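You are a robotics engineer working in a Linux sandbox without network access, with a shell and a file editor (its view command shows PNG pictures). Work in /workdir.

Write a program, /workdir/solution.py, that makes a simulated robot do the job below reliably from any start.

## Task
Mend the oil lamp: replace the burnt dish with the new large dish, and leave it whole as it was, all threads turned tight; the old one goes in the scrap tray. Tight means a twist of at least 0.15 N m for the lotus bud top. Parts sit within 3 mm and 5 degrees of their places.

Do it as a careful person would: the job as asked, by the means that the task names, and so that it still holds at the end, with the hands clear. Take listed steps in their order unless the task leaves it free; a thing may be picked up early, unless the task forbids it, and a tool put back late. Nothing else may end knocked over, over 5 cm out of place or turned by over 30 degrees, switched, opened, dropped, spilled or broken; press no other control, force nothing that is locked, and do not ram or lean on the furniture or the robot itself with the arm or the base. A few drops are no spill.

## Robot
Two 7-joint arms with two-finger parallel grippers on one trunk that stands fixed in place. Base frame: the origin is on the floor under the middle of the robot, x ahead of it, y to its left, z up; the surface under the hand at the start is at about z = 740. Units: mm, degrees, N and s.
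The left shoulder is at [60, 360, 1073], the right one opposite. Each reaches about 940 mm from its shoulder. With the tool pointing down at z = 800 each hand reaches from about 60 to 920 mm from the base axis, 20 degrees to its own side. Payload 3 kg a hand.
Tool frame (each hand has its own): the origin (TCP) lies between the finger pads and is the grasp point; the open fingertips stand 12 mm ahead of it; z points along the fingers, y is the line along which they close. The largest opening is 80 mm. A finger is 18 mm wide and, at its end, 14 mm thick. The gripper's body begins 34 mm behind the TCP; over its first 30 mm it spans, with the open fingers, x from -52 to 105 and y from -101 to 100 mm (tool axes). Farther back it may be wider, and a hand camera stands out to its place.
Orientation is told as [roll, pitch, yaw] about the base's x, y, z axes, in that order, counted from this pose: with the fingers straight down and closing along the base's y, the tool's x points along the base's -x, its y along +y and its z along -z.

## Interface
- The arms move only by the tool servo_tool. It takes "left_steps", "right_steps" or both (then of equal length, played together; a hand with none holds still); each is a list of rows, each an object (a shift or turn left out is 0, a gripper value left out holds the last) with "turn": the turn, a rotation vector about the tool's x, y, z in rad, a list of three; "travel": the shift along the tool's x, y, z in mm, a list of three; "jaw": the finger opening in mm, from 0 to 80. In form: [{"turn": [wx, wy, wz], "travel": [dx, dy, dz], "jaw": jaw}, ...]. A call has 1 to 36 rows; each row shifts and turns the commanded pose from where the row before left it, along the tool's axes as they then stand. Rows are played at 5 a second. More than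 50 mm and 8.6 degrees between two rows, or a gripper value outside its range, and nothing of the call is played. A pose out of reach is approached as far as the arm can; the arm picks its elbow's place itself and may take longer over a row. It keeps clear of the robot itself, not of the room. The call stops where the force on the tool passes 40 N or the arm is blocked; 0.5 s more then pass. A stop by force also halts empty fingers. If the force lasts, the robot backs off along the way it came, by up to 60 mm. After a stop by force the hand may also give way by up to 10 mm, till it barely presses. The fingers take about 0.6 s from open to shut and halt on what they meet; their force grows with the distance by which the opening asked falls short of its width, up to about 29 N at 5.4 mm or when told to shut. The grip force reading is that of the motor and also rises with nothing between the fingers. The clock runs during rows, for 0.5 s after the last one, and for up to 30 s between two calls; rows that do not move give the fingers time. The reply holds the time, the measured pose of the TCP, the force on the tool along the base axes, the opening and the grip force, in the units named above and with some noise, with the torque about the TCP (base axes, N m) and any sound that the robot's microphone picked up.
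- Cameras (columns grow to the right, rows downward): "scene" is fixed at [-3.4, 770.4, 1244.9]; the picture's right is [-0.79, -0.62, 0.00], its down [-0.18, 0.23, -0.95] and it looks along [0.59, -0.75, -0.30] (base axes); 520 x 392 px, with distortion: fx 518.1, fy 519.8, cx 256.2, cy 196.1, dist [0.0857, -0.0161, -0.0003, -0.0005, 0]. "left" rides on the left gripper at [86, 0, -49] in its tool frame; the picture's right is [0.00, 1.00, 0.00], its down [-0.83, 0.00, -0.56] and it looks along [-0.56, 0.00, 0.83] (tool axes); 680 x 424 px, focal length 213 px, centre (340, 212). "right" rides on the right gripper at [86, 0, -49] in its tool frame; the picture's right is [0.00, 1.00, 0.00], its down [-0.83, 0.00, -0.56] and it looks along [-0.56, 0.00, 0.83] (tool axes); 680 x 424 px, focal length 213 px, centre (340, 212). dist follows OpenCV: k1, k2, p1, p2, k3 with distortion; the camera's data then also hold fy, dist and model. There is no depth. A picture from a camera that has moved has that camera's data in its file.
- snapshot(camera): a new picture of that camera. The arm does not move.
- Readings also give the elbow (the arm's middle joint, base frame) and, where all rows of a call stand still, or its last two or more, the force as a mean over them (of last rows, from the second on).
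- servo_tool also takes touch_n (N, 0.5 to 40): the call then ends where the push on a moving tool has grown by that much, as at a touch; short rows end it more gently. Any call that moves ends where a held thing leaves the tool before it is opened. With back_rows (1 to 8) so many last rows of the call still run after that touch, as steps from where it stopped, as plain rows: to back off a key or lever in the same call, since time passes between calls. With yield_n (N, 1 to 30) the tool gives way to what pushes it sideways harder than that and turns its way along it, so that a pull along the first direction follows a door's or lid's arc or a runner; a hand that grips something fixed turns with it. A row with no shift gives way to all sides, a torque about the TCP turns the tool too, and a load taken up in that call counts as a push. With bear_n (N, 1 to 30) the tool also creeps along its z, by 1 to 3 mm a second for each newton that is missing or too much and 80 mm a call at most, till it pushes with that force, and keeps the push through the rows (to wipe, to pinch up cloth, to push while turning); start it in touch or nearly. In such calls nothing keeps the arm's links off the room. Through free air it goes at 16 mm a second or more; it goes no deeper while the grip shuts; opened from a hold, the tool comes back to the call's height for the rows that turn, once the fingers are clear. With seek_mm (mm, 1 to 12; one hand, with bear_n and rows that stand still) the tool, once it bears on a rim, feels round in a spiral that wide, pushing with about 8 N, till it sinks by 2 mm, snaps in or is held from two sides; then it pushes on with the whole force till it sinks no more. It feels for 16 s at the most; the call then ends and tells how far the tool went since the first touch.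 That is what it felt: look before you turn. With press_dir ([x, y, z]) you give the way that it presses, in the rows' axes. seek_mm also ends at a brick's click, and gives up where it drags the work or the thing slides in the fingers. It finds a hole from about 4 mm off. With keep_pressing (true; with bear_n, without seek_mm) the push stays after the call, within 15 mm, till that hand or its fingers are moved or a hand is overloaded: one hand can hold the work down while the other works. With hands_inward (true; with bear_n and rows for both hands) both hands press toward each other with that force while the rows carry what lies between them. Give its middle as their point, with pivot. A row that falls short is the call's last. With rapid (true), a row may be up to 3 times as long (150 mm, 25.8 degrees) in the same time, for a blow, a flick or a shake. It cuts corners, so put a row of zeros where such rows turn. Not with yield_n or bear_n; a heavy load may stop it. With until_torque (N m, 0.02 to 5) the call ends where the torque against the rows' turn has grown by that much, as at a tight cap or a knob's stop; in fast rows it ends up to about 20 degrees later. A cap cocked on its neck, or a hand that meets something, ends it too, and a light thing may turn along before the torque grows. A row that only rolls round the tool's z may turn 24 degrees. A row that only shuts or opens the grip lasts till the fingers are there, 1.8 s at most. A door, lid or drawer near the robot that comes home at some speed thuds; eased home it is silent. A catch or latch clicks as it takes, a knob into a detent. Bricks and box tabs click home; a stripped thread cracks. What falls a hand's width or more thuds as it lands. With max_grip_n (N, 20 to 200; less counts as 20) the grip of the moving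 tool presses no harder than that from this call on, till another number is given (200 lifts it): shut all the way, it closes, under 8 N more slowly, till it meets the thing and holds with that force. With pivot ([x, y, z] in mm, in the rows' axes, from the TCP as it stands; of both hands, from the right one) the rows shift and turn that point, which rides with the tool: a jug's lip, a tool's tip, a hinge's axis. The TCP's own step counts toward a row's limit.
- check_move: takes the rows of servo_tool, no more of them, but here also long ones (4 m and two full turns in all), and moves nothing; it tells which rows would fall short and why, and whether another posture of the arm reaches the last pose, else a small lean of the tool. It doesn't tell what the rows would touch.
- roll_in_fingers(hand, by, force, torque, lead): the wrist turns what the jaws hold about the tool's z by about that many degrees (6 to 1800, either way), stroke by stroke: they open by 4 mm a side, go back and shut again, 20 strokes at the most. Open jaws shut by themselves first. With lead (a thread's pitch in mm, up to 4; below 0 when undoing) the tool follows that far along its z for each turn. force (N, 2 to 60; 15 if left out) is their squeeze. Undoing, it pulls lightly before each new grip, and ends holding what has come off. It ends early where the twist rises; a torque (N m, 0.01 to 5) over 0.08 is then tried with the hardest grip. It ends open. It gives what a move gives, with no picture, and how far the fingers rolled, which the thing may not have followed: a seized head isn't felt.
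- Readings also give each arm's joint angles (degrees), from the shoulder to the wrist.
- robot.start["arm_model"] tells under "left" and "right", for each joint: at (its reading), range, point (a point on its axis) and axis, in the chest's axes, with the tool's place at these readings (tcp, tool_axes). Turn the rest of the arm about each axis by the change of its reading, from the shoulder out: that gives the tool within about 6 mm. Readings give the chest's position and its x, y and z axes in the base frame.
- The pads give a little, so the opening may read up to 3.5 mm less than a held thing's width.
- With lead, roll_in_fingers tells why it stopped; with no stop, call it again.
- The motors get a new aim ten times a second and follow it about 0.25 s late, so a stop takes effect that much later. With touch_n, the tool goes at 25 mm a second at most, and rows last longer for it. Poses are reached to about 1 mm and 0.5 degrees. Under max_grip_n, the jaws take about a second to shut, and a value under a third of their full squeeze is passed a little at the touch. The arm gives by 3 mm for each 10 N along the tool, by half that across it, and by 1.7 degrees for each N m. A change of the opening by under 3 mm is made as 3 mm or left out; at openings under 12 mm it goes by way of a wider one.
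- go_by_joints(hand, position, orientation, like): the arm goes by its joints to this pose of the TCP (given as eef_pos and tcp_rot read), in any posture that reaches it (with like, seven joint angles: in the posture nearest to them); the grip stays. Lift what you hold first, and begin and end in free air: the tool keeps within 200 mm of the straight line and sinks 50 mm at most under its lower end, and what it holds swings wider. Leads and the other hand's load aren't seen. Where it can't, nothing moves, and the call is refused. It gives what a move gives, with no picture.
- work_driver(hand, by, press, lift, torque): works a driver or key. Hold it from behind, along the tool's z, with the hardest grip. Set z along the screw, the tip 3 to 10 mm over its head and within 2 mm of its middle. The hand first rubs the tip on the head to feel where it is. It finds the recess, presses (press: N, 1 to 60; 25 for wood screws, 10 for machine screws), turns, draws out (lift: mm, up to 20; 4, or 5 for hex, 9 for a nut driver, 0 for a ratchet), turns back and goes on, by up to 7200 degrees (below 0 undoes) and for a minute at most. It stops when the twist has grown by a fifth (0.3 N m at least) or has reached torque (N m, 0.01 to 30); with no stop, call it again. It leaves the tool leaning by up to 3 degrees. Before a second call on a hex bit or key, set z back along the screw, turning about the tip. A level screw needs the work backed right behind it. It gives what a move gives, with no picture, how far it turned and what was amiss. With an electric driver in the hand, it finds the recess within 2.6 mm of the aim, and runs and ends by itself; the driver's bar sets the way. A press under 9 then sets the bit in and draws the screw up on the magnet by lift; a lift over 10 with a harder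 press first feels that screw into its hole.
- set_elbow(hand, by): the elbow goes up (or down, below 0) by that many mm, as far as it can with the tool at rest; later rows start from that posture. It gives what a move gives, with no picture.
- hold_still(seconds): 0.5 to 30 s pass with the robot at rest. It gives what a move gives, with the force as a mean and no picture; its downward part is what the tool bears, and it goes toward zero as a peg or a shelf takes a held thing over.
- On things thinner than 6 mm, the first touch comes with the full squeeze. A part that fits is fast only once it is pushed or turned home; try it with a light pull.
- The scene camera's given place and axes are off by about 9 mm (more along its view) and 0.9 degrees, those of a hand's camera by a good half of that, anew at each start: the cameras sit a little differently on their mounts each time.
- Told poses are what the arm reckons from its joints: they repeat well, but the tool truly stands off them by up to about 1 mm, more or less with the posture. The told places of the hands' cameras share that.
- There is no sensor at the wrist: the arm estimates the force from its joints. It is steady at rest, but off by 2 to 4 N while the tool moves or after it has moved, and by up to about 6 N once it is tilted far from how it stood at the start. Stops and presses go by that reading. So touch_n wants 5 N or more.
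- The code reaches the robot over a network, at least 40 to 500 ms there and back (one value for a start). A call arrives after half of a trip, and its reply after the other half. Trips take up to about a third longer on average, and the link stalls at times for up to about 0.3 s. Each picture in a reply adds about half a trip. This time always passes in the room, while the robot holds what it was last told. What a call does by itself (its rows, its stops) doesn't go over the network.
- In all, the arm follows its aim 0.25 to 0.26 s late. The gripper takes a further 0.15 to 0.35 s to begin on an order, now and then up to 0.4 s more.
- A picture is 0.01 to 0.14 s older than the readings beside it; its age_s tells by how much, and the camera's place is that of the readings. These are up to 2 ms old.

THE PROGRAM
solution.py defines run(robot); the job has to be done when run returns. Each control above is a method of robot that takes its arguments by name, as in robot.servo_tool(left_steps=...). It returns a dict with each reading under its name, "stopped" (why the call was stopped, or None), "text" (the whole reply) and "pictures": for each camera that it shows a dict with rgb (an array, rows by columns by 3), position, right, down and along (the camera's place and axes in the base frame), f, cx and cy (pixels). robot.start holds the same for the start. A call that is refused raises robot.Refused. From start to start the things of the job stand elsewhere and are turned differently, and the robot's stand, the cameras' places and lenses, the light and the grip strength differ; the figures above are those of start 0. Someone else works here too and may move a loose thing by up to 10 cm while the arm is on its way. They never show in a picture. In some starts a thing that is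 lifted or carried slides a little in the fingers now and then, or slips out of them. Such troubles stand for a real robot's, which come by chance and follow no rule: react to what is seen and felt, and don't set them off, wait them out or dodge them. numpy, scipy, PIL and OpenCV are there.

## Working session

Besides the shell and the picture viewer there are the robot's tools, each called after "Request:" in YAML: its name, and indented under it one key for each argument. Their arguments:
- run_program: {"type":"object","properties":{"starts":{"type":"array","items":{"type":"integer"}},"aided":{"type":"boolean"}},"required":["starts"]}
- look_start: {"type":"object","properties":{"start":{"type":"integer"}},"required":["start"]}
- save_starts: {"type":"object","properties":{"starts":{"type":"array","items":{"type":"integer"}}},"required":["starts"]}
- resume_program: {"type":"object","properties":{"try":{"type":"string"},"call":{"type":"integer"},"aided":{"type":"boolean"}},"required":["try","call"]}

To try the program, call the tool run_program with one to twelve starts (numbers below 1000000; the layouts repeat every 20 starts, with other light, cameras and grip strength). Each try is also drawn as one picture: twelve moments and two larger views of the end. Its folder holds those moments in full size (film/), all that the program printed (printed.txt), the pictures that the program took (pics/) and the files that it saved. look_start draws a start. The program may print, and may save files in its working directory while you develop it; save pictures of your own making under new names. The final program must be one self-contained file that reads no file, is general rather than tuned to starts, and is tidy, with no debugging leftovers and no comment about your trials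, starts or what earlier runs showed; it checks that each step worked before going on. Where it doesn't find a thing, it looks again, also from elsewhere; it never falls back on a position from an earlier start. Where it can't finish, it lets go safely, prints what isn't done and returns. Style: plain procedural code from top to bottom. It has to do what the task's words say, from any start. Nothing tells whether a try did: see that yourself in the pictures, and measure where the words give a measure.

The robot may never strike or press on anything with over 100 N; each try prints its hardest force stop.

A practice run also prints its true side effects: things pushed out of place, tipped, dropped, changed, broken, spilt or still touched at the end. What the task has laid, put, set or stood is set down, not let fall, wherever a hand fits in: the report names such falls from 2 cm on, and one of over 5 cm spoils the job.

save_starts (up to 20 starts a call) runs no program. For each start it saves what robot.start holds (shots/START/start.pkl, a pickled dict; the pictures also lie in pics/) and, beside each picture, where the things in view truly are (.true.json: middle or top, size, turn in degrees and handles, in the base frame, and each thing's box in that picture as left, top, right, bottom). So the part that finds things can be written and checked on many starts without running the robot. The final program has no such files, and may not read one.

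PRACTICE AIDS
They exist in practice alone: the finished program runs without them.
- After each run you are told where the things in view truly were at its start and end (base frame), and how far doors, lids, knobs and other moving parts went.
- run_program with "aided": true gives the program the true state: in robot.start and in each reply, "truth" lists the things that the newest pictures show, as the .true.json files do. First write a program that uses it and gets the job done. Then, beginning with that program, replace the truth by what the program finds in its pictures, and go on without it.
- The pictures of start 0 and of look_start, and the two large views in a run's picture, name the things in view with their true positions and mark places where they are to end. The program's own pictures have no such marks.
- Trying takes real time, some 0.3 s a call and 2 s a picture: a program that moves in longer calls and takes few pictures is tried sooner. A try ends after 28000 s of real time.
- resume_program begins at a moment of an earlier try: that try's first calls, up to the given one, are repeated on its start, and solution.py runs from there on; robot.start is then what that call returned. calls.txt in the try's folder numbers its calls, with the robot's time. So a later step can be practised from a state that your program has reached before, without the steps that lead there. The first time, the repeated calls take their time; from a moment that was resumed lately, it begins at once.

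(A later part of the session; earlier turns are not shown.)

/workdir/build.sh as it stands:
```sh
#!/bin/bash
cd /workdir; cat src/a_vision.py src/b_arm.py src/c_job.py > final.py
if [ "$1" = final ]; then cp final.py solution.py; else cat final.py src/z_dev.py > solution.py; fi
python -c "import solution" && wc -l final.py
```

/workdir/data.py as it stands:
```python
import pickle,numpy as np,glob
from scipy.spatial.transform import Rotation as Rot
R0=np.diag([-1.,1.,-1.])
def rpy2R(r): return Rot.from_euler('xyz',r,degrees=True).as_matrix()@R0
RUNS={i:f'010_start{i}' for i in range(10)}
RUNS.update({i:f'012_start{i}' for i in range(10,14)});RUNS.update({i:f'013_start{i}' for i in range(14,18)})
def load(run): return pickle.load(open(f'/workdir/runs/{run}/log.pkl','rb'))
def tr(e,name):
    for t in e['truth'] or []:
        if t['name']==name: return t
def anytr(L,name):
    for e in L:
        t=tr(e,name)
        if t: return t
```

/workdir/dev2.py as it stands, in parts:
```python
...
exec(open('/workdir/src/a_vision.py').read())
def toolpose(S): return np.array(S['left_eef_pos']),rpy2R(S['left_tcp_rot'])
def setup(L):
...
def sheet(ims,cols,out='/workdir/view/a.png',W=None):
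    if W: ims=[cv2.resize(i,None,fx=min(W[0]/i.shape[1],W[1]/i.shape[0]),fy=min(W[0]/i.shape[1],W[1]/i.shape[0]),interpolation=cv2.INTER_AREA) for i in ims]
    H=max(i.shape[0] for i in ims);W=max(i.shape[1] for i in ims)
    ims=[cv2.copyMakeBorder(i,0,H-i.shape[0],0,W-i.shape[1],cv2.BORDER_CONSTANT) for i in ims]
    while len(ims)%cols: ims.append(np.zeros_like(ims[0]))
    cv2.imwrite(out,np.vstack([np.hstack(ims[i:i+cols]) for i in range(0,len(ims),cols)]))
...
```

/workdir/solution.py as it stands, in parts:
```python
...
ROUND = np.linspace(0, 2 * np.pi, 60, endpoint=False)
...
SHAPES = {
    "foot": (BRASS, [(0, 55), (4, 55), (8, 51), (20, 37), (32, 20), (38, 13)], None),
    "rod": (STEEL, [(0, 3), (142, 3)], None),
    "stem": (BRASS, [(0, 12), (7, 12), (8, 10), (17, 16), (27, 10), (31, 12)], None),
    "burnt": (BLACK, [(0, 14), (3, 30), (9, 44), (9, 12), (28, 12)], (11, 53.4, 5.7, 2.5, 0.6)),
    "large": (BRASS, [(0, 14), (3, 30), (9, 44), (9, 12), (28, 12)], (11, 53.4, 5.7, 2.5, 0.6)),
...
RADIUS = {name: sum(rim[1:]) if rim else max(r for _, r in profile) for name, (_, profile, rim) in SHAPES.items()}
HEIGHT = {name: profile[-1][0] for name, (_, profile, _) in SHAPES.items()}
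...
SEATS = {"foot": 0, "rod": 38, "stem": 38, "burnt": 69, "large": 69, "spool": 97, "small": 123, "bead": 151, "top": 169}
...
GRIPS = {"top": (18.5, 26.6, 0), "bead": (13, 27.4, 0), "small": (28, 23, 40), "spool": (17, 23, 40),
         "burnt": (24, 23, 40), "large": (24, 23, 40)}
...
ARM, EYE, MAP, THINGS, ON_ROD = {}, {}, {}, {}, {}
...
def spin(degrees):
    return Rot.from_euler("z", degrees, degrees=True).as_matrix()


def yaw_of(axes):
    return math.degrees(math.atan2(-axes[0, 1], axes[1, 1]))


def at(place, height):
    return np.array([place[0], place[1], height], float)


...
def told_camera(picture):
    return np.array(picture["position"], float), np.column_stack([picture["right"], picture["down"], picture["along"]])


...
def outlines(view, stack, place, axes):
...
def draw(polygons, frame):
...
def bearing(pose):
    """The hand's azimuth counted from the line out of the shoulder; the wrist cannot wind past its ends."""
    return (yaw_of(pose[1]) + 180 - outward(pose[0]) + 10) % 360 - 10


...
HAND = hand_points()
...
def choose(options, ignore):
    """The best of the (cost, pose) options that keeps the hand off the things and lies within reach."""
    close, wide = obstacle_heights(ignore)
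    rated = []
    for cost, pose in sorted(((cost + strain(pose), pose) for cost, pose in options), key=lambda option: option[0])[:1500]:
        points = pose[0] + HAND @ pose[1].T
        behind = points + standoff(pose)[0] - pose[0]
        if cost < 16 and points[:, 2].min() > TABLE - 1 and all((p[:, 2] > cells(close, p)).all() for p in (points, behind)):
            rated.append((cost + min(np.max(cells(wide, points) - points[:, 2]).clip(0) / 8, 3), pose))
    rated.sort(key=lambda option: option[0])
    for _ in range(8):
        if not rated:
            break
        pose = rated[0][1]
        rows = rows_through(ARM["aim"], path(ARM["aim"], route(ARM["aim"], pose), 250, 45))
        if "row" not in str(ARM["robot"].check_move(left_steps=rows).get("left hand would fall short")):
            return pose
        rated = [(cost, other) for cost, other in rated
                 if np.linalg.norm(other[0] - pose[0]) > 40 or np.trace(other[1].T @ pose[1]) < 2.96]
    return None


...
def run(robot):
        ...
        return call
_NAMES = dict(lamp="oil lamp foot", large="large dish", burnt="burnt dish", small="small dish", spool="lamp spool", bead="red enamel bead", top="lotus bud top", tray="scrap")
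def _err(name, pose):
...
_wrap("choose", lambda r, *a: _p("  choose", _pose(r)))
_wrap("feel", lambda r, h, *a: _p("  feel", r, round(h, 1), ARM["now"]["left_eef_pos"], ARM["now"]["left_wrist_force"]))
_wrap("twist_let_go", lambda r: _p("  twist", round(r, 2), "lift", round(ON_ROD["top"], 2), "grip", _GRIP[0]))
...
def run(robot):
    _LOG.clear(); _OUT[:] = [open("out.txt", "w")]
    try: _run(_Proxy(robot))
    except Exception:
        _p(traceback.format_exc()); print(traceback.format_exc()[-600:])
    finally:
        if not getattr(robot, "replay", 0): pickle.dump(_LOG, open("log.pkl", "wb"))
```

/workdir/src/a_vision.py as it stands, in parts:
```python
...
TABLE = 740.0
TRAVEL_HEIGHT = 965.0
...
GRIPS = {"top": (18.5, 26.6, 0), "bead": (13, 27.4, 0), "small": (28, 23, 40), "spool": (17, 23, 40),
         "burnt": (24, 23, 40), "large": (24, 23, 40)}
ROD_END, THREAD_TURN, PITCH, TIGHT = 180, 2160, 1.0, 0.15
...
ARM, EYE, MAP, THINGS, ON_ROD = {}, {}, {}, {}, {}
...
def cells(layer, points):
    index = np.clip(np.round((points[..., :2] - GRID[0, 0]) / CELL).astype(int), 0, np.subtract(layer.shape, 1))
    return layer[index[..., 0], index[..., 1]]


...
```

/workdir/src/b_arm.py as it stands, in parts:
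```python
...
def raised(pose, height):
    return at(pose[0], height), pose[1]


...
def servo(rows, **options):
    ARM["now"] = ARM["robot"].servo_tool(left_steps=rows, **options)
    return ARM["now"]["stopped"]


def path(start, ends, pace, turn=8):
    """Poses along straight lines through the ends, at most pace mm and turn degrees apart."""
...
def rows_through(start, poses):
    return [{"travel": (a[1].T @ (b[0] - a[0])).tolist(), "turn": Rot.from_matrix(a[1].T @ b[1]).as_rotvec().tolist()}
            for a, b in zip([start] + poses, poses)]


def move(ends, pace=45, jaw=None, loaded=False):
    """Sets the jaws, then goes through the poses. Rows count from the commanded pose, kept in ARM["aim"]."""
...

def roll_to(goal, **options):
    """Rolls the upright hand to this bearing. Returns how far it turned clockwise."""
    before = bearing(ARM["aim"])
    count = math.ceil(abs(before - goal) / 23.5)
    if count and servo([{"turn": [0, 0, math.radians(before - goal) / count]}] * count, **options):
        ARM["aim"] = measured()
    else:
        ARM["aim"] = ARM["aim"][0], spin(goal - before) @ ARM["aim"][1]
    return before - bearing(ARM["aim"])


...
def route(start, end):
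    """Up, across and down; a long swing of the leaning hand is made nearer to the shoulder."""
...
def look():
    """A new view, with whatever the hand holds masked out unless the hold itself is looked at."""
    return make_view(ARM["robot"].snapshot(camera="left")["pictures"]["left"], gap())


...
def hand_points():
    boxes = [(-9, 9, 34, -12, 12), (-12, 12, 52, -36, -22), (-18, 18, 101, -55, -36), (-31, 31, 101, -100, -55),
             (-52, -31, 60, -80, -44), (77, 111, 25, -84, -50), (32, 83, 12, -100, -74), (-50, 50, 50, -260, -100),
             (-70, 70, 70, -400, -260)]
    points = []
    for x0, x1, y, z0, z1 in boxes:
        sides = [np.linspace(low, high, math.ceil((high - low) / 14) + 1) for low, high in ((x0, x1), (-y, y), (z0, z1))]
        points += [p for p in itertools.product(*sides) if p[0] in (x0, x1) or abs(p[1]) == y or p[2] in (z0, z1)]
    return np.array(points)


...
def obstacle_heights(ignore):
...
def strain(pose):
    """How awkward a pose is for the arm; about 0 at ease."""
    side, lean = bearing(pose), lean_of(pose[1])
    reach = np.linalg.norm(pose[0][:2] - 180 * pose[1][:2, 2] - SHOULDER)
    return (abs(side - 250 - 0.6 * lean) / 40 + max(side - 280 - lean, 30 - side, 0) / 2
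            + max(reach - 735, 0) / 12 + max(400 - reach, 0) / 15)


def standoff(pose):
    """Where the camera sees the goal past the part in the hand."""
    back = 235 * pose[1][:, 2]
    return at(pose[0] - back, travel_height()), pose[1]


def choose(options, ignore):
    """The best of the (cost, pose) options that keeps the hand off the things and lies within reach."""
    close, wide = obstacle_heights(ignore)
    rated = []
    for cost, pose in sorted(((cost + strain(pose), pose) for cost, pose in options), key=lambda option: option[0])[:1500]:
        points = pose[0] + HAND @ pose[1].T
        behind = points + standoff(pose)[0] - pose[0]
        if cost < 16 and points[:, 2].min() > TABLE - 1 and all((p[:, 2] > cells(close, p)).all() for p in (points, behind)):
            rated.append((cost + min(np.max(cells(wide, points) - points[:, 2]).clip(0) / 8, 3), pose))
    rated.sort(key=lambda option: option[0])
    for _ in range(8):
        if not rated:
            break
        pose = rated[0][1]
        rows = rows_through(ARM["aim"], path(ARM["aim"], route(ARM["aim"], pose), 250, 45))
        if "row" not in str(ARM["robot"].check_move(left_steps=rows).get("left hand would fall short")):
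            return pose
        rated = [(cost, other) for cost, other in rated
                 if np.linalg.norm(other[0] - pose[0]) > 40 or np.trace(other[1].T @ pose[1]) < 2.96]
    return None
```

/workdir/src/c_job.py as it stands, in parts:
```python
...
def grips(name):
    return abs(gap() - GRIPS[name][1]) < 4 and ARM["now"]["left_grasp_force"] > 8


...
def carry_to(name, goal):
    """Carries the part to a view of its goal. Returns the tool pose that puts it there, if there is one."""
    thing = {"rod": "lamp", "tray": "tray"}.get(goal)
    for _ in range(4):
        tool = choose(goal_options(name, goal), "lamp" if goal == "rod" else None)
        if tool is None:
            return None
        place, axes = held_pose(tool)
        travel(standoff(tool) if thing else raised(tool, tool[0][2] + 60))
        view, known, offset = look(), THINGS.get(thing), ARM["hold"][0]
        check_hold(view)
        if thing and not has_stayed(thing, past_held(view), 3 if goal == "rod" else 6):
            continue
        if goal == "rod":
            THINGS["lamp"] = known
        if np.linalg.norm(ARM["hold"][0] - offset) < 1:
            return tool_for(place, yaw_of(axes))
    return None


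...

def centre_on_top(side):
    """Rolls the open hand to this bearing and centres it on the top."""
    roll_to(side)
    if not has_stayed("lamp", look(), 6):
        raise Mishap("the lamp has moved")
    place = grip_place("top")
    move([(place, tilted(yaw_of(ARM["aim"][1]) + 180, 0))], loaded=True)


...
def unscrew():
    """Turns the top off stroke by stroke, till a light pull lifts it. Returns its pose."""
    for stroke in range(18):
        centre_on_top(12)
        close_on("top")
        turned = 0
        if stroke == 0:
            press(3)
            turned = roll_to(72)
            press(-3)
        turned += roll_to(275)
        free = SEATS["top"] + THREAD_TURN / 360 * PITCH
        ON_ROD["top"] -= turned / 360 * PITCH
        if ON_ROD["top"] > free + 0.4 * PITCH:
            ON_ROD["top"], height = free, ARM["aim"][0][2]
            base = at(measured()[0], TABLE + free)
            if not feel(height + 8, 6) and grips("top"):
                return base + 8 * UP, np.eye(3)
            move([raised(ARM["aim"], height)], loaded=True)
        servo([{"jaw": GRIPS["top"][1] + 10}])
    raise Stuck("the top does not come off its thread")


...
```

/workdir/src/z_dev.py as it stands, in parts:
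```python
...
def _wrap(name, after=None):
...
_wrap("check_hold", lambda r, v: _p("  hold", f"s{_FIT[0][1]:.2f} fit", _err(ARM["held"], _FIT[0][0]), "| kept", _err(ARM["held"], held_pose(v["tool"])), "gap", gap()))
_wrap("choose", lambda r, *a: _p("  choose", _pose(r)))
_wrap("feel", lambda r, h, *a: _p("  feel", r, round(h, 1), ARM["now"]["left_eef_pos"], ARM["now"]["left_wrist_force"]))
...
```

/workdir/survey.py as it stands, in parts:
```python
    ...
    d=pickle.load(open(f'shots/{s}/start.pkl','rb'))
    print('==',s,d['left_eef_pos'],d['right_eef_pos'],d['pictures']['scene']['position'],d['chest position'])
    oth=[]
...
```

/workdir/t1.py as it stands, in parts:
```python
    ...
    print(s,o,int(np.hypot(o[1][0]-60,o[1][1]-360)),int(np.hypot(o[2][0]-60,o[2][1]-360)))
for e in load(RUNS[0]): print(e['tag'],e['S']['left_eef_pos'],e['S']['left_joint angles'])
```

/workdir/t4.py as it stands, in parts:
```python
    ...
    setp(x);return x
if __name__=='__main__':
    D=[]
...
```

```bash
cd /workdir && cat > mock.py <<'E'
import sys,pickle,math,json,glob,time,numpy as np,cv2,importlib.util
from scipy.spatial.transform import Rotation as Rot
import data,kin
spec=importlib.util.spec_from_file_location('sol','/workdir/solution.py');M=importlib.util.module_from_spec(spec);spec.loader.exec_module(M)
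_mv=M.make_view;_cal=M.calibrate;_map=M.map_table
class Mock:
    replay=1
    class Refused(Exception): pass
    def __init__(s,lay,seed=0,events=()):
        s.rng=np.random.default_rng(seed);s.events=list(events)
        s.L=L=data.load(data.RUNS[lay]);s.V=[e for e in L if e['cam']=='left' and e['tag'] in('start','survey')][:6]
        S=s.V[0]['S'];s.p=np.array(S['left_eef_pos']);s.R=data.rpy2R(S['left_tcp_rot']);s.q=np.radians(S['left_joint angles']);s.S=S
        c,C=M.told_camera(s.V[0]['pic']);s.mount=(s.R.T@(c-s.p),s.R.T@C)
        g=lambda n:data.anytr(L,n)
        s.T={'lamp':(M.at(g('oil lamp foot')['centre'],740),M.spin(g('oil lamp foot')['yaw']-90)),'tray':(M.at(g('scrap')['top'],740),M.spin(g('scrap')['yaw']))}
        t=g('large dish');a=np.radians(t['yaw']-90);s.T['large']=(M.at(np.array(t['centre'][:2])-5.9*np.array([np.cos(a),np.sin(a)]),740),M.spin(t['yaw']-90))
        s.rod={n:h for n,h in M.SEATS.items() if n!='large'};s.yaw={}
        s.gap=80.;s.held=None;s.t=0;s.n=0;s.thread=0.;s.worst=(99,);s.minm=(99,)
        s.start=dict(s.reply(),pictures={'left':s.V[0]['pic']})
        def cal(p):
            _cal([e['pic'] for e in s.V]);s.sv=[_mv(e['pic'],80) for e in s.V];M.EYE.update(shift=np.zeros(3),turn=np.eye(3))
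        M.calibrate=cal;M.map_table=lambda v:_map(s.sv)
        def mv(pic,gap):
            v=_mv(pic,gap)
            if 'mock' in pic:
                P=[]
                for st,pose in pic['mock']: P+=M.outlines(v,st,*pose)
                v['colours']=0.7*M.draw(P,np.s_[0:424,0:680])
            return v
        M.make_view=mv
    def reply(s,stopped=None):
        r=Rot.from_matrix(s.R@np.diag([-1,1,-1])).as_euler('xyz',degrees=True)
        tw=np.clip((-s.thread)*0.0035,0,0.3) if s.held=='top' and 'top' in s.rod else 0
        return dict(clock=s.t,left_eef_pos=s.p.round(1).tolist(),left_tcp_rot=r.round(1).tolist(),left_finger_gap=s.gap,left_grasp_force=30 if s.held else 0,left_wrist_force=[0,0,0],left_wrist_torque=[0,0,tw+s.rng.normal()*.012],right_eef_pos=s.S['right_eef_pos'],right_tcp_rot=s.S['right_tcp_rot'],stopped=stopped,text='')
    def pose(s,n):
        if n==s.held and n not in s.rod: return s.p+s.R@s.hold[0],s.R@s.hold[1]
        if n in s.rod: return s.T['lamp'][0]+M.UP*s.rod[n],s.yaw.get(n,s.T['lamp'][1])
        return s.T[n]
    def snapshot(s,camera):
        s.t+=.3;C=s.R@s.mount[1];pic=dict(s.V[0]['pic'],position=s.p+s.R@s.mount[0],right=C[:,0],down=C[:,1],along=C[:,2])
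        names=[n for n in s.T if n!='lamp']+list(s.rod)+([s.held] if s.held and s.held not in s.rod else [])
        pic['mock']=sorted([([(n,0)],s.pose(n)) for n in names],key=lambda x:x[1][0][2]-(x[0][0][0]=='tray'))
        return dict(pictures={'left':pic},stopped=None,text='')
    def hold_still(s,seconds): s.t+=seconds+.2;return s.reply()
    def check_move(s,left_steps):
        s.t+=.2;p,R,q=s.p.copy(),s.R.copy(),s.q.copy()
        for r in left_steps:
            p=p+R@r['travel'];R=R@Rot.from_rotvec(r['turn']).as_matrix();q,err,m,_=kin.ik(q,p,R,14)
            if err>3: return {'text':f'left hand would fall short: row j{m.argmin()+1}','left hand would fall short':'row 1'}
        return {'text':'ok'}
    def support(s):
        pl,ax=s.pose(s.held);d=np.linalg.norm((pl-s.T['lamp'][0])[:2])
        if d<3: return pl[2]-740-(175 if s.held=='top' else M.SEATS[s.held])
        low=min((pl+ax@[r*math.cos(a),r*math.sin(a),z])[2] for z,r in M.SHAPES[s.held][1] for a in M.ROUND[::3])
        return low-(744 if np.abs(s.T['tray'][1].T@(pl-s.T['tray'][0]))[:2].max()<70 else 740)
    def release(s):
        n=s.held
        if n not in s.rod:
            pl,ax=s.pose(n);h=s.support()
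            if h>3: print('   fall',n,round(h))
            if np.linalg.norm((pl-s.T['lamp'][0])[:2])<3: s.rod[n]=175 if n=='top' else M.SEATS[n];s.yaw[n]=M.spin(M.yaw_of(ax))
            else: s.T[n]=(pl-h*M.UP,M.spin(M.yaw_of(ax)) if abs(ax[2,2])>.9 else ax)
        s.held=None
    def clearance(s):
        P=s.p+M.HAND@s.R.T
        for n in list(s.T):
            pl,ax=s.T[n]
            for part,lift in (s.rod.items() if n=='lamp' else [(n,0)]):
                if np.linalg.norm((s.p-pl)[:2])<8 and n!='tray': continue
                loc=(P-pl)@ax
                d=np.abs(np.abs(loc[:,:2]).max(1)-82)-2 if n=='tray' else np.linalg.norm(loc[:,:2],axis=1)-M.RADIUS[part]
                c=np.maximum(d,loc[:,2]-lift-M.HEIGHT[part]).min()
                if c<s.worst[0]: s.worst=(round(c,1),part,s.p.round().tolist())
    def servo_tool(s,left_steps=None,right_steps=None,touch_n=None,until_torque=None,**k):
        s.t+=.7;s.n+=1
        if right_steps: s.t+=3;return s.reply()
        assert 1<=len(left_steps)<=36
        for r in left_steps:
            for e in list(s.events):
                out=e(s)
                if out: s.events.remove(e)
                if out=='slip': return s.reply('the held thing left the tool; the commanded pose is now the measured one')
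            tr=np.array(r.get('travel',[0,0,0.]));tu=np.array(r.get('turn',[0,0,0.]));s.t+=.2 if not touch_n else np.linalg.norm(tr)/25
            assert np.linalg.norm(tr)<=50 and np.degrees(np.linalg.norm(tu))<=(8.6 if tr.any() or tu[:2].any() else 24),r
            if 'jaw' in r:
                s.t+=.6
                if r['jaw']>0:
                    if s.held: s.release()
                    s.gap=r['jaw']
                else:
                    s.gap=0
                    for n in M.GRIPS:
                        if n in s.rod or n in s.T:
                            pl,ax=s.pose(n);d=s.R.T@(pl+ax[:,2]*M.GRIPS[n][0]-s.p)
                            if np.linalg.norm(d)<9.5:
                                s.held=n;s.gap=M.GRIPS[n][1];s.hold=(s.R.T@(pl-s.p)-[0,d[1],0],s.R.T@ax);s.T.pop(n,None)
                                if n!='top' or s.thread>2160: s.rod.pop(n,None)
                                break
            if s.held=='top' and 'top' in s.rod:
                s.thread=max(s.thread-np.degrees(tu[2]),-80);s.rod['top']=169+np.clip(s.thread,0,2160)/360
                if touch_n and (s.R@tr)[2]>0:
                    if s.thread<2160: return s.reply("as much as was asked; row's line")
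                    s.hold=(s.R.T@(s.pose('top')[0]-s.p),s.hold[1]);del s.rod['top']
            elif s.held=='top' and tu[2]>0.05 and not tr.any() and s.support()<1: s.rod['top']=175;s.thread=2160-np.degrees(tu[2])
            s.p=s.p+s.R@tr;s.R=s.R@Rot.from_rotvec(tu).as_matrix()
            s.q,err,m,_=kin.ik(s.q,s.p,s.R,8,k=.15) if tr.any() or tu.any() else (s.q,0,np.array([99]),0)
            if m.min()<s.minm[0]: s.minm=(round(m.min()),int(m.argmin())+1,s.p.round().tolist())
            if err>5: print('   short',round(err),s.p.round(),'j',m.argmin()+1,'b',round(M.bearing((s.p,s.R))))
            s.clearance()
            if s.held and s.held not in s.rod:
                h=s.support()
                if h<0 and touch_n: s.p=s.p-h*M.UP;return s.reply("as much as was asked; row's line")
                if h<-2: print('   rammed',s.held,round(h))
        return s.reply()
    def verdict(s):
        ok=list(s.rod)==['foot','rod','stem','large','spool','small','bead','top'] and s.thread<-45 and np.abs(s.T['tray'][1].T@(s.T['burnt'][0]-s.T['tray'][0]))[:2].max()<20
        return ok,[round((M.yaw_of(s.yaw[n])-M.yaw_of(s.T['lamp'][1])+36)%72-36,1) for n in('large','small') if n in s.yaw],round(s.t),s.n,s.worst,s.minm
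if __name__=='__main__':
    import os;os.chdir('/tmp')
    for lay in map(int,sys.argv[1:]):
        t0=time.time();r=Mock(lay);M.run(r);print(lay,*r.verdict(),'cpu',round(time.time()-t0))
E
python mock.py 0; cut -c1-150 /tmp/out.txt | grep -v "locate lamp" | head -70
```

```text
   short 20 [636. -21. 966.] j 4 b 216
   short 48 [645. -43. 965.] j 4 b 209
   short 14 [608. -39. 965.] j 4 b 211
   short 90 [570. -36. 965.] j 4 b 213
   short 272 [532. -32. 965.] j 2 b 214
   short 262 [495. -29. 965.] j 2 b 217
   short 232 [495. -29. 926.] j 2 b 217
   short 203 [495. -29. 887.] j 2 b 217
   short 175 [495. -29. 847.] j 2 b 217
   short 148 [495. -29. 808.] j 2 b 217
   short 139 [495. -29. 796.] j 2 b 217
   short 130 [495. -29. 784.] j 2 b 217
   short 122 [495. -29. 772.] j 2 b 217
   short 114 [495. -29. 760.] j 2 b 217
   short 114 [495. -29. 769.] j 2 b 217
   short 122 [495. -29. 790.] j 2 b 217
   short 133 [495. -29. 812.] j 2 b 217
   short 145 [495. -29. 833.] j 2 b 217
Stopped: the hand has no room to take the large. Not done: large to the rod, spool to the rod, small to the rod, bead to the rod, top to the rod
   short 164 [495. -29. 860.] j 2 b 217
   short 183 [495. -29. 888.] j 2 b 217
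   short 202 [495. -29. 915.] j 2 b 217
   short 223 [495. -29. 943.] j 2 b 217
   short 243 [495. -29. 970.] j 2 b 217
   short 263 [495. -29. 998.] j 2 b 217
   short 283 [ 495.  -29. 1025.] j 2 b 217
   short 304 [ 495.  -29. 1053.] j 2 b 217
   short 284 [ 495.  -29. 1080.] j 4 b 217
0 False [] 226 104 (np.float64(4.0), 'tray', [495.0, -29.0, 760.0]) (0, 4, [570.0, -36.0, 965.0]) cpu 8
  15.4   locate tray True s0.69 [494.9 -29.  740. ] yaw -5.1
  15.4   locate large True s0.70 [636.2 -62.3 740. ] yaw 13.0
  15.4   choose [542.0, 201.0, 927.5] b247 l0
 119.9   feel False 941.3 [542.0, 201.0, 941.3] [0, 0, 0]
 121.2 took top call 74
 121.2   choose [460.0, 340.0, 758.3] b260 l0
 123.9   hold s0.70 fit [460.  340.1 799.8] yaw 0.0 | kept [460. 340. 800.] yaw 0.0 gap 26.6
 127.9   feel True 750.3 [460.0, 340.0, 758.3] [0, 0, 0]
 132.0   locate top True s0.69 [460. 340. 740.] yaw -0.0
 132.0 BROUGHT top table call 83
 132.0   choose [542.0, 201.0, 904.0] b247 l0
 141.7 took bead call 90
 141.7   choose [400.0, 160.0, 753.0] b241 l0
 144.4   hold s0.69 fit [400. 160. 800.] yaw 0.0 | kept [400. 160. 800.] yaw 0.0 gap 27.4
 148.5   feel True 745.0 [400.0, 160.0, 753.0] [0, 0, 0]
 152.6   locate bead True s0.69 [400. 160. 740.] yaw 0.0
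 152.6 BROUGHT bead table call 99
 152.6   choose [542.0, 201.0, 891.0] b275 l40
 163.3 took small call 106
 163.3   choose [620.0, 360.0, 768.0] b279 l40
 166.0   hold s0.70 fit [620. 360. 800.] yaw 40.0 | kept [620. 360. 800.] yaw 40.0 gap 23
 170.2   feel True 760.0 [620.0, 360.0, 768.0] [0, 0, 0]
 174.3   locate small True s0.69 [620. 360. 740.] yaw 40.0
 174.3 BROUGHT small table call 115
 174.3   choose [542.0, 201.0, 854.0] b275 l40
 185.0 took spool call 122
 185.0   choose [520.0, 420.0, 757.0] b271 l40
 187.9   hold s0.69 fit [519.9 420.  800. ] yaw 40.0 | kept [519.9 420.  800. ] yaw 40.0 gap 23
 191.9   feel True 749.0 [519.9, 420.0, 757.0] [0, 0, 0]
 196.0   locate spool True s0.69 [520. 420. 740.] yaw 40.0
 196.0 BROUGHT spool table call 131
 196.0   choose [542.0, 201.0, 833.0] b275 l40
 207.5 took burnt call 138
 207.5   choose [494.8, -29.0, 768.0] b217 l40
 210.8   hold s0.70 fit [645.3 -43.  941. ] yaw -64.0 | kept [645.3 -43.  941. ] yaw -64.0 gap 23
 210.8   locate tray True s0.69 [495.  -29.3 740. ] yaw -5.0
 216.2   feel True 760.0 [494.9, -29.0, 768.0] [0, 0, 0]
 220.3   locate burnt True s0.69 [494.8 -29.  744. ] yaw -64.0
 220.3 BROUGHT burnt tray call 147
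 220.3   check left hand would fall short: row j2
 220.3   check left hand would fall short: row j2
 220.3   check left hand would fall short: row j2
 220.3   check left hand would fall short: row j2
 220.3   check left hand would fall short: row j2
 220.3   check left hand would fall short: row j2
 220.3   check left hand would fall short: row j2
 220.3   check left hand would fall short: row j2
 220.3   choose None
 220.3 take RAISED the hand has no room to take the large
 220.3 bring RAISED the hand has no room to take the large
```

```bash
cd /workdir && ls runs/008_start0/film runs/006_start0/film | head -30; python - <<'E'
from data import *
for r in ['002_start0','003_start0','004_start0','005_start0','006_start0','007_start0','008_start0','009_start0']:
    try: L=load(r)
    except Exception as e: continue
    print(r,[(i,e['cam'],e['tag']) for i,e in enumerate(L) if e['cam']!='left'][:14])
E
```

```text
runs/006_start0/film:
00_267s.png
01_284s.png
02_299s.png
03_315s.png
04_334s.png
05_352s.png
06_352s.png
07_372s.png
08_393s.png
09_414s.png
10_436s.png
11_438s.png

runs/008_start0/film:
00_436s.png
01_459s.png
02_459s.png
03_485s.png
04_511s.png
05_511s.png
06_538s.png
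07_538s.png
08_569s.png
09_599s.png
10_599s.png
11_611s.png
002_start0 [(0, 'right', ''), (1, 'right', '')]
003_start0 []
004_start0 [(12, 'right', 'side'), (13, 'right', 'side'), (14, 'right', 'side')]
005_start0 []
006_start0 []
007_start0 []
008_start0 []
009_start0 []
```

```bash
cd /workdir && python - <<'E'
from dev2 import *
L=load('004_start0')
ims=[np.ascontiguousarray(L[i]['pic']['rgb'][:,:,::-1]) for i in (12,13)]
ims+=[cv2.imread('runs/006_start0/film/'+f) for f in ('03_315s.png','07_372s.png','08_393s.png','09_414s.png')]
sheet(ims,3,W=(640,480))
E
```

```text
(no output)
```

View /workdir/view/a.png

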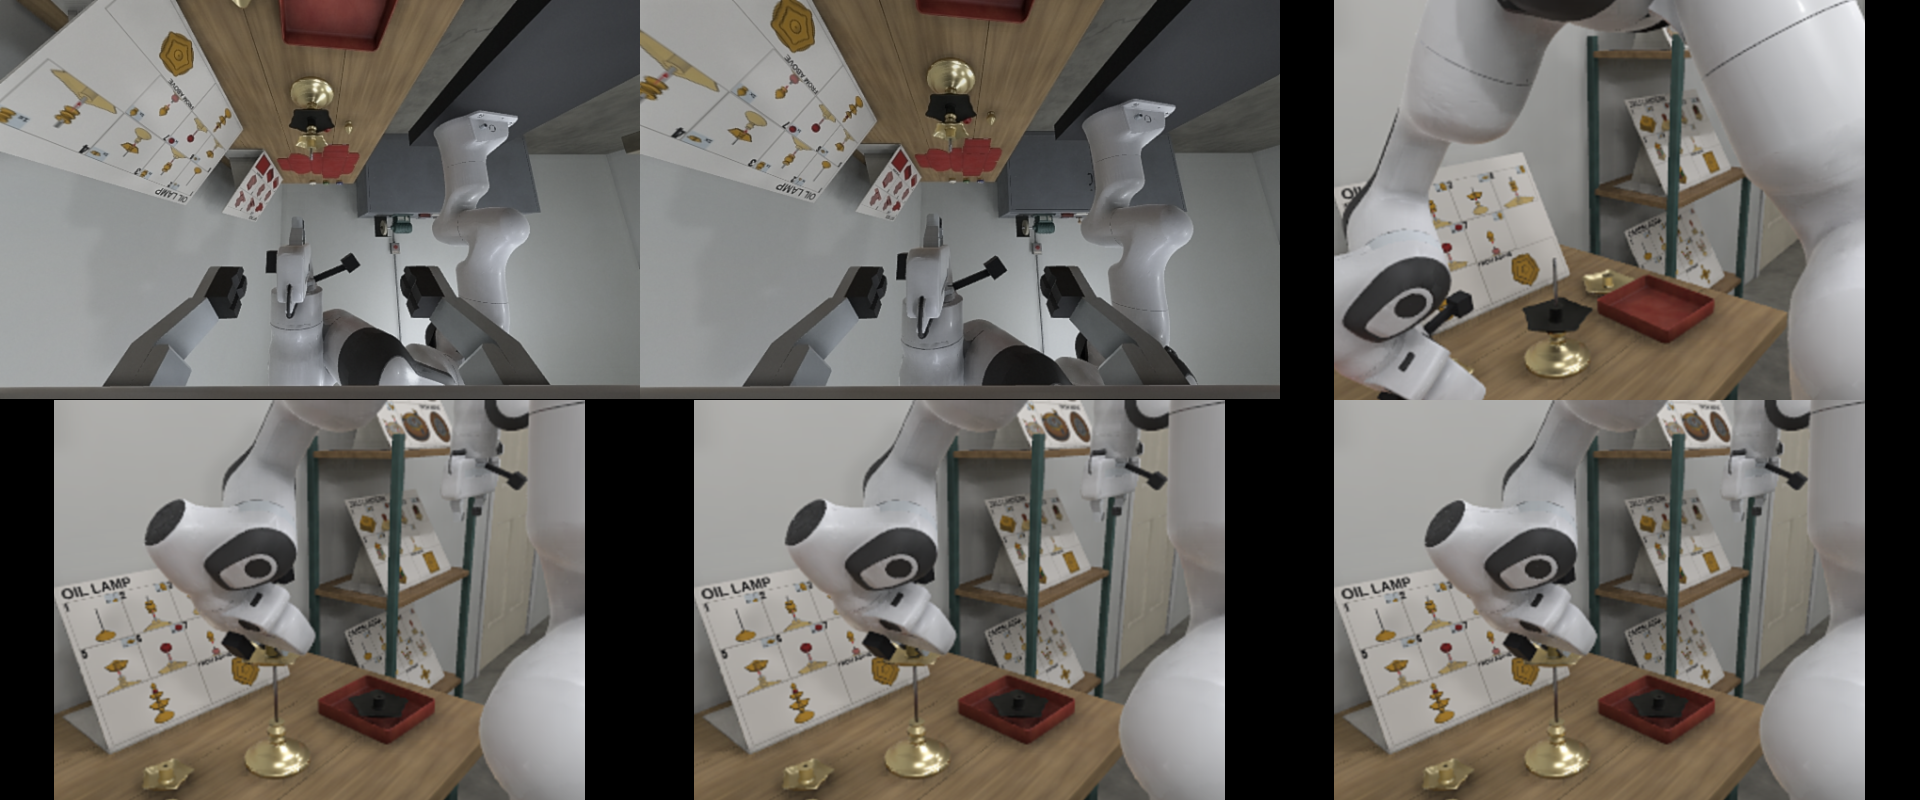

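```bash
cd /workdir && python - <<'E'
s=open('src/b_arm.py').read()
s=s.replace('(-52, -31, 60, -80, -44)','(-52, -31, 42, -80, -44)')
a=s.index('def choose(')
s=s[:a]+'''def choose(options, ignore, peek=False):
    """The best of the (cost, pose) options that keeps the hand off the things and lies within reach."""
    close, wide = obstacle_heights(ignore)
    options = [(cost + max(strain(pose), strain(standoff(pose)) if peek else 0), pose) for cost, pose in options]
    rated = []
    for cost, pose in sorted(options, key=lambda option: option[0])[:1500]:
        points = pose[0] + HAND @ pose[1].T
        swept = np.vstack([points, points + standoff(pose)[0] - pose[0]]) if peek else points
        if cost < 18 and points[:, 2].min() > TABLE - 1 and (swept[:, 2] > cells(close, swept)).all():
            rated.append((cost + np.clip(np.max(cells(wide, points) - points[:, 2]) / 8, 0, 3), pose))
    rated.sort(key=lambda option: option[0])
    for _ in range(8):
        if not rated:
            break
        pose = rated[0][1]
        legs = route(ARM["aim"], standoff(pose)) + [raised(pose, TRAVEL_HEIGHT), pose] if peek else route(ARM["aim"], pose)
        reply = ARM["robot"].check_move(left_steps=rows_through(ARM["aim"], path(ARM["aim"], legs, 250, 45)) or [{}])
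        if "row" not in str(reply.get("left hand would fall short")):
            return pose
        rated = [(cost, other) for cost, other in rated
                 if np.linalg.norm(other[0] - pose[0]) > 40 or np.trace(other[1].T @ pose[1]) < 2.96]
    return None
'''
s=s.replace('''def roll_to(goal, **options):
    """Rolls the upright hand to this bearing. Returns how far it turned clockwise."""
    before = bearing(ARM["aim"])
    count = math.ceil(abs(before - goal) / 23.5)
    if count and servo([{"turn": [0, 0, math.radians(before - goal) / count]}] * count, **options):
''','''def roll_to(goal, jaw=None, **options):
    """Sets the jaws and rolls the upright hand to this bearing. Returns how far it turned clockwise."""
    before = bearing(ARM["aim"])
    count = math.ceil(abs(before - goal) / 23.5)
    rows = [] if jaw is None else [{"jaw": jaw}]
    rows += [{"turn": [0, 0, math.radians(before - goal) / count]} for _ in range(count)]
    if rows and servo(rows, **options):
''')
s=s.replace('''    """A new view, with whatever the hand holds masked out unless the hold itself is looked at."""\n''','')
open('src/b_arm.py','w').write(s)
s=open('src/c_job.py').read()
s=s.replace('"lamp" if goal == "rod" else None)','"lamp" if goal == "rod" else None, peek=goal != "table")')
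s=s.replace('''def centre_on_top(side):
    """Rolls the open hand to this bearing and centres it on the top."""
    roll_to(side)
''','''def centre_on_top(side):
    """Opens the hand, rolls it to this bearing and centres it on the top."""
    roll_to(side, jaw=GRIPS["top"][1] + 10 if grips("top") else None)
''')
s=s.replace('''            move([raised(ARM["aim"], height)], loaded=True)
        servo([{"jaw": GRIPS["top"][1] + 10}])
''','''            move([raised(ARM["aim"], height)], loaded=True)
''')
open('src/c_job.py','w').write(s)
s=open('src/a_vision.py').read()
s=s.replace('"burnt": (24, 23, 40)','"burnt": (27, 23, 40)')
open('src/a_vision.py','w').write(s)
s=open('src/z_dev.py').read()
s=s.replace('_wrap("choose", lambda r, *a:','_wrap("choose", lambda r, *a, **k:')
open('src/z_dev.py','w').write(s)
E
./build.sh; (python mock.py 0 1 2 3 4 5 6 7 8 > /tmp/m1.txt 2>&1 &  python mock.py 9 10 11 12 13 14 15 16 17 > /tmp/m2.txt 2>&1; wait); cat /tmp/m1.txt /tmp/m2.txt | sed 's/np.float64//' | cut -c1-170 | awk '/short/{n++; if(n>3) next} !/short/{n=0} {print}'
```

```text
958 final.py
The top is tight at 0.24 N m
0 True [0.0, 0.0] 442 196 ((0.3), 'tray', [495.0, -29.0, 763.0]) (9, 7, [520.0, 100.0, 1130.0]) cpu 15
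The top is tight at 0.25 N m
1 True [0.0, -0.0] 442 196 ((-3.0), 'small', [540.0, 280.0, 749.0]) (8, 7, [520.0, 100.0, 1130.0]) cpu 15
The top is tight at 0.29 N m
2 True [0.1, -0.0] 450 200 ((0.9), 'bead', [380.0, 240.0, 749.0]) (8, 7, [520.0, 100.0, 1130.0]) cpu 21
The top is tight at 0.24 N m
3 True [0.1, 0.0] 442 196 ((0.3), 'tray', [521.0, -0.0, 763.0]) (8, 7, [520.0, 100.0, 1130.0]) cpu 15
The top is tight at 0.26 N m
4 True [0.0, -0.0] 445 196 ((1.6), 'tray', [371.0, -100.0, 763.0]) (9, 7, [520.0, 100.0, 1130.0]) cpu 18
The top is tight at 0.26 N m
5 True [0.0, 0.1] 441 196 ((0.9), 'tray', [421.0, -100.0, 763.0]) (9, 7, [520.0, 100.0, 1130.0]) cpu 15
The top is tight at 0.25 N m
6 True [-0.1, 0.0] 451 201 ((1.2), 'tray', [371.0, -200.0, 763.0]) (8, 7, [520.0, 100.0, 1130.0]) cpu 15
The top is tight at 0.26 N m
7 True [0.0, -0.0] 443 196 ((2.2), 'tray', [372.0, -102.0, 763.0]) (8, 7, [520.0, 100.0, 1130.0]) cpu 15
The top is tight at 0.26 N m
8 True [0.0, -0.0] 445 196 ((0.1), 'tray', [421.0, -50.0, 763.0]) (9, 7, [520.0, 100.0, 1130.0]) cpu 16
The top is tight at 0.26 N m
9 True [0.0, 0.0] 449 196 ((-3.0), 'small', [400.0, 320.0, 749.0]) (9, 7, [520.0, 100.0, 1130.0]) cpu 16
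The top is tight at 0.25 N m
10 True [-0.0, 0.0] 443 196 ((0.1), 'tray', [476.0, -23.0, 763.0]) (9, 7, [520.0, 100.0, 1130.0]) cpu 14
The top is tight at 0.25 N m
11 True [0.1, -0.0] 452 201 ((2.1), 'tray', [502.0, -168.0, 763.0]) (8, 7, [520.0, 100.0, 1130.0]) cpu 16
The top is tight at 0.25 N m
12 True [-0.0, -0.0] 452 196 ((1.2), 'tray', [371.0, -200.0, 763.0]) (8, 7, [520.0, 100.0, 1130.0]) cpu 18
The top is tight at 0.27 N m
13 True [-0.1, -0.0] 448 196 ((-3.0), 'small', [540.0, 420.0, 749.0]) (9, 7, [520.0, 100.0, 1130.0]) cpu 15
The top is tight at 0.26 N m
14 True [0.0, 0.1] 446 196 ((0.8), 'tray', [420.0, -49.0, 763.0]) (8, 7, [520.0, 100.0, 1130.0]) cpu 15
The top is tight at 0.24 N m
15 True [0.1, 0.1] 519 229 ((2.4), 'tray', [564.0, 13.0, 763.0]) (8, 7, [520.0, 100.0, 1130.0]) cpu 20
The top is tight at 0.24 N m
16 True [0.0, 0.0] 446 196 ((-1.6), 'tray', [611.0, -4.0, 763.0]) (8, 7, [520.0, 100.0, 1130.0]) cpu 15
The top is tight at 0.24 N m
17 True [-0.0, 0.0] 441 196 ((1.5), 'tray', [504.0, -33.0, 763.0]) (8, 7, [520.0, 100.0, 1130.0]) cpu 14
```

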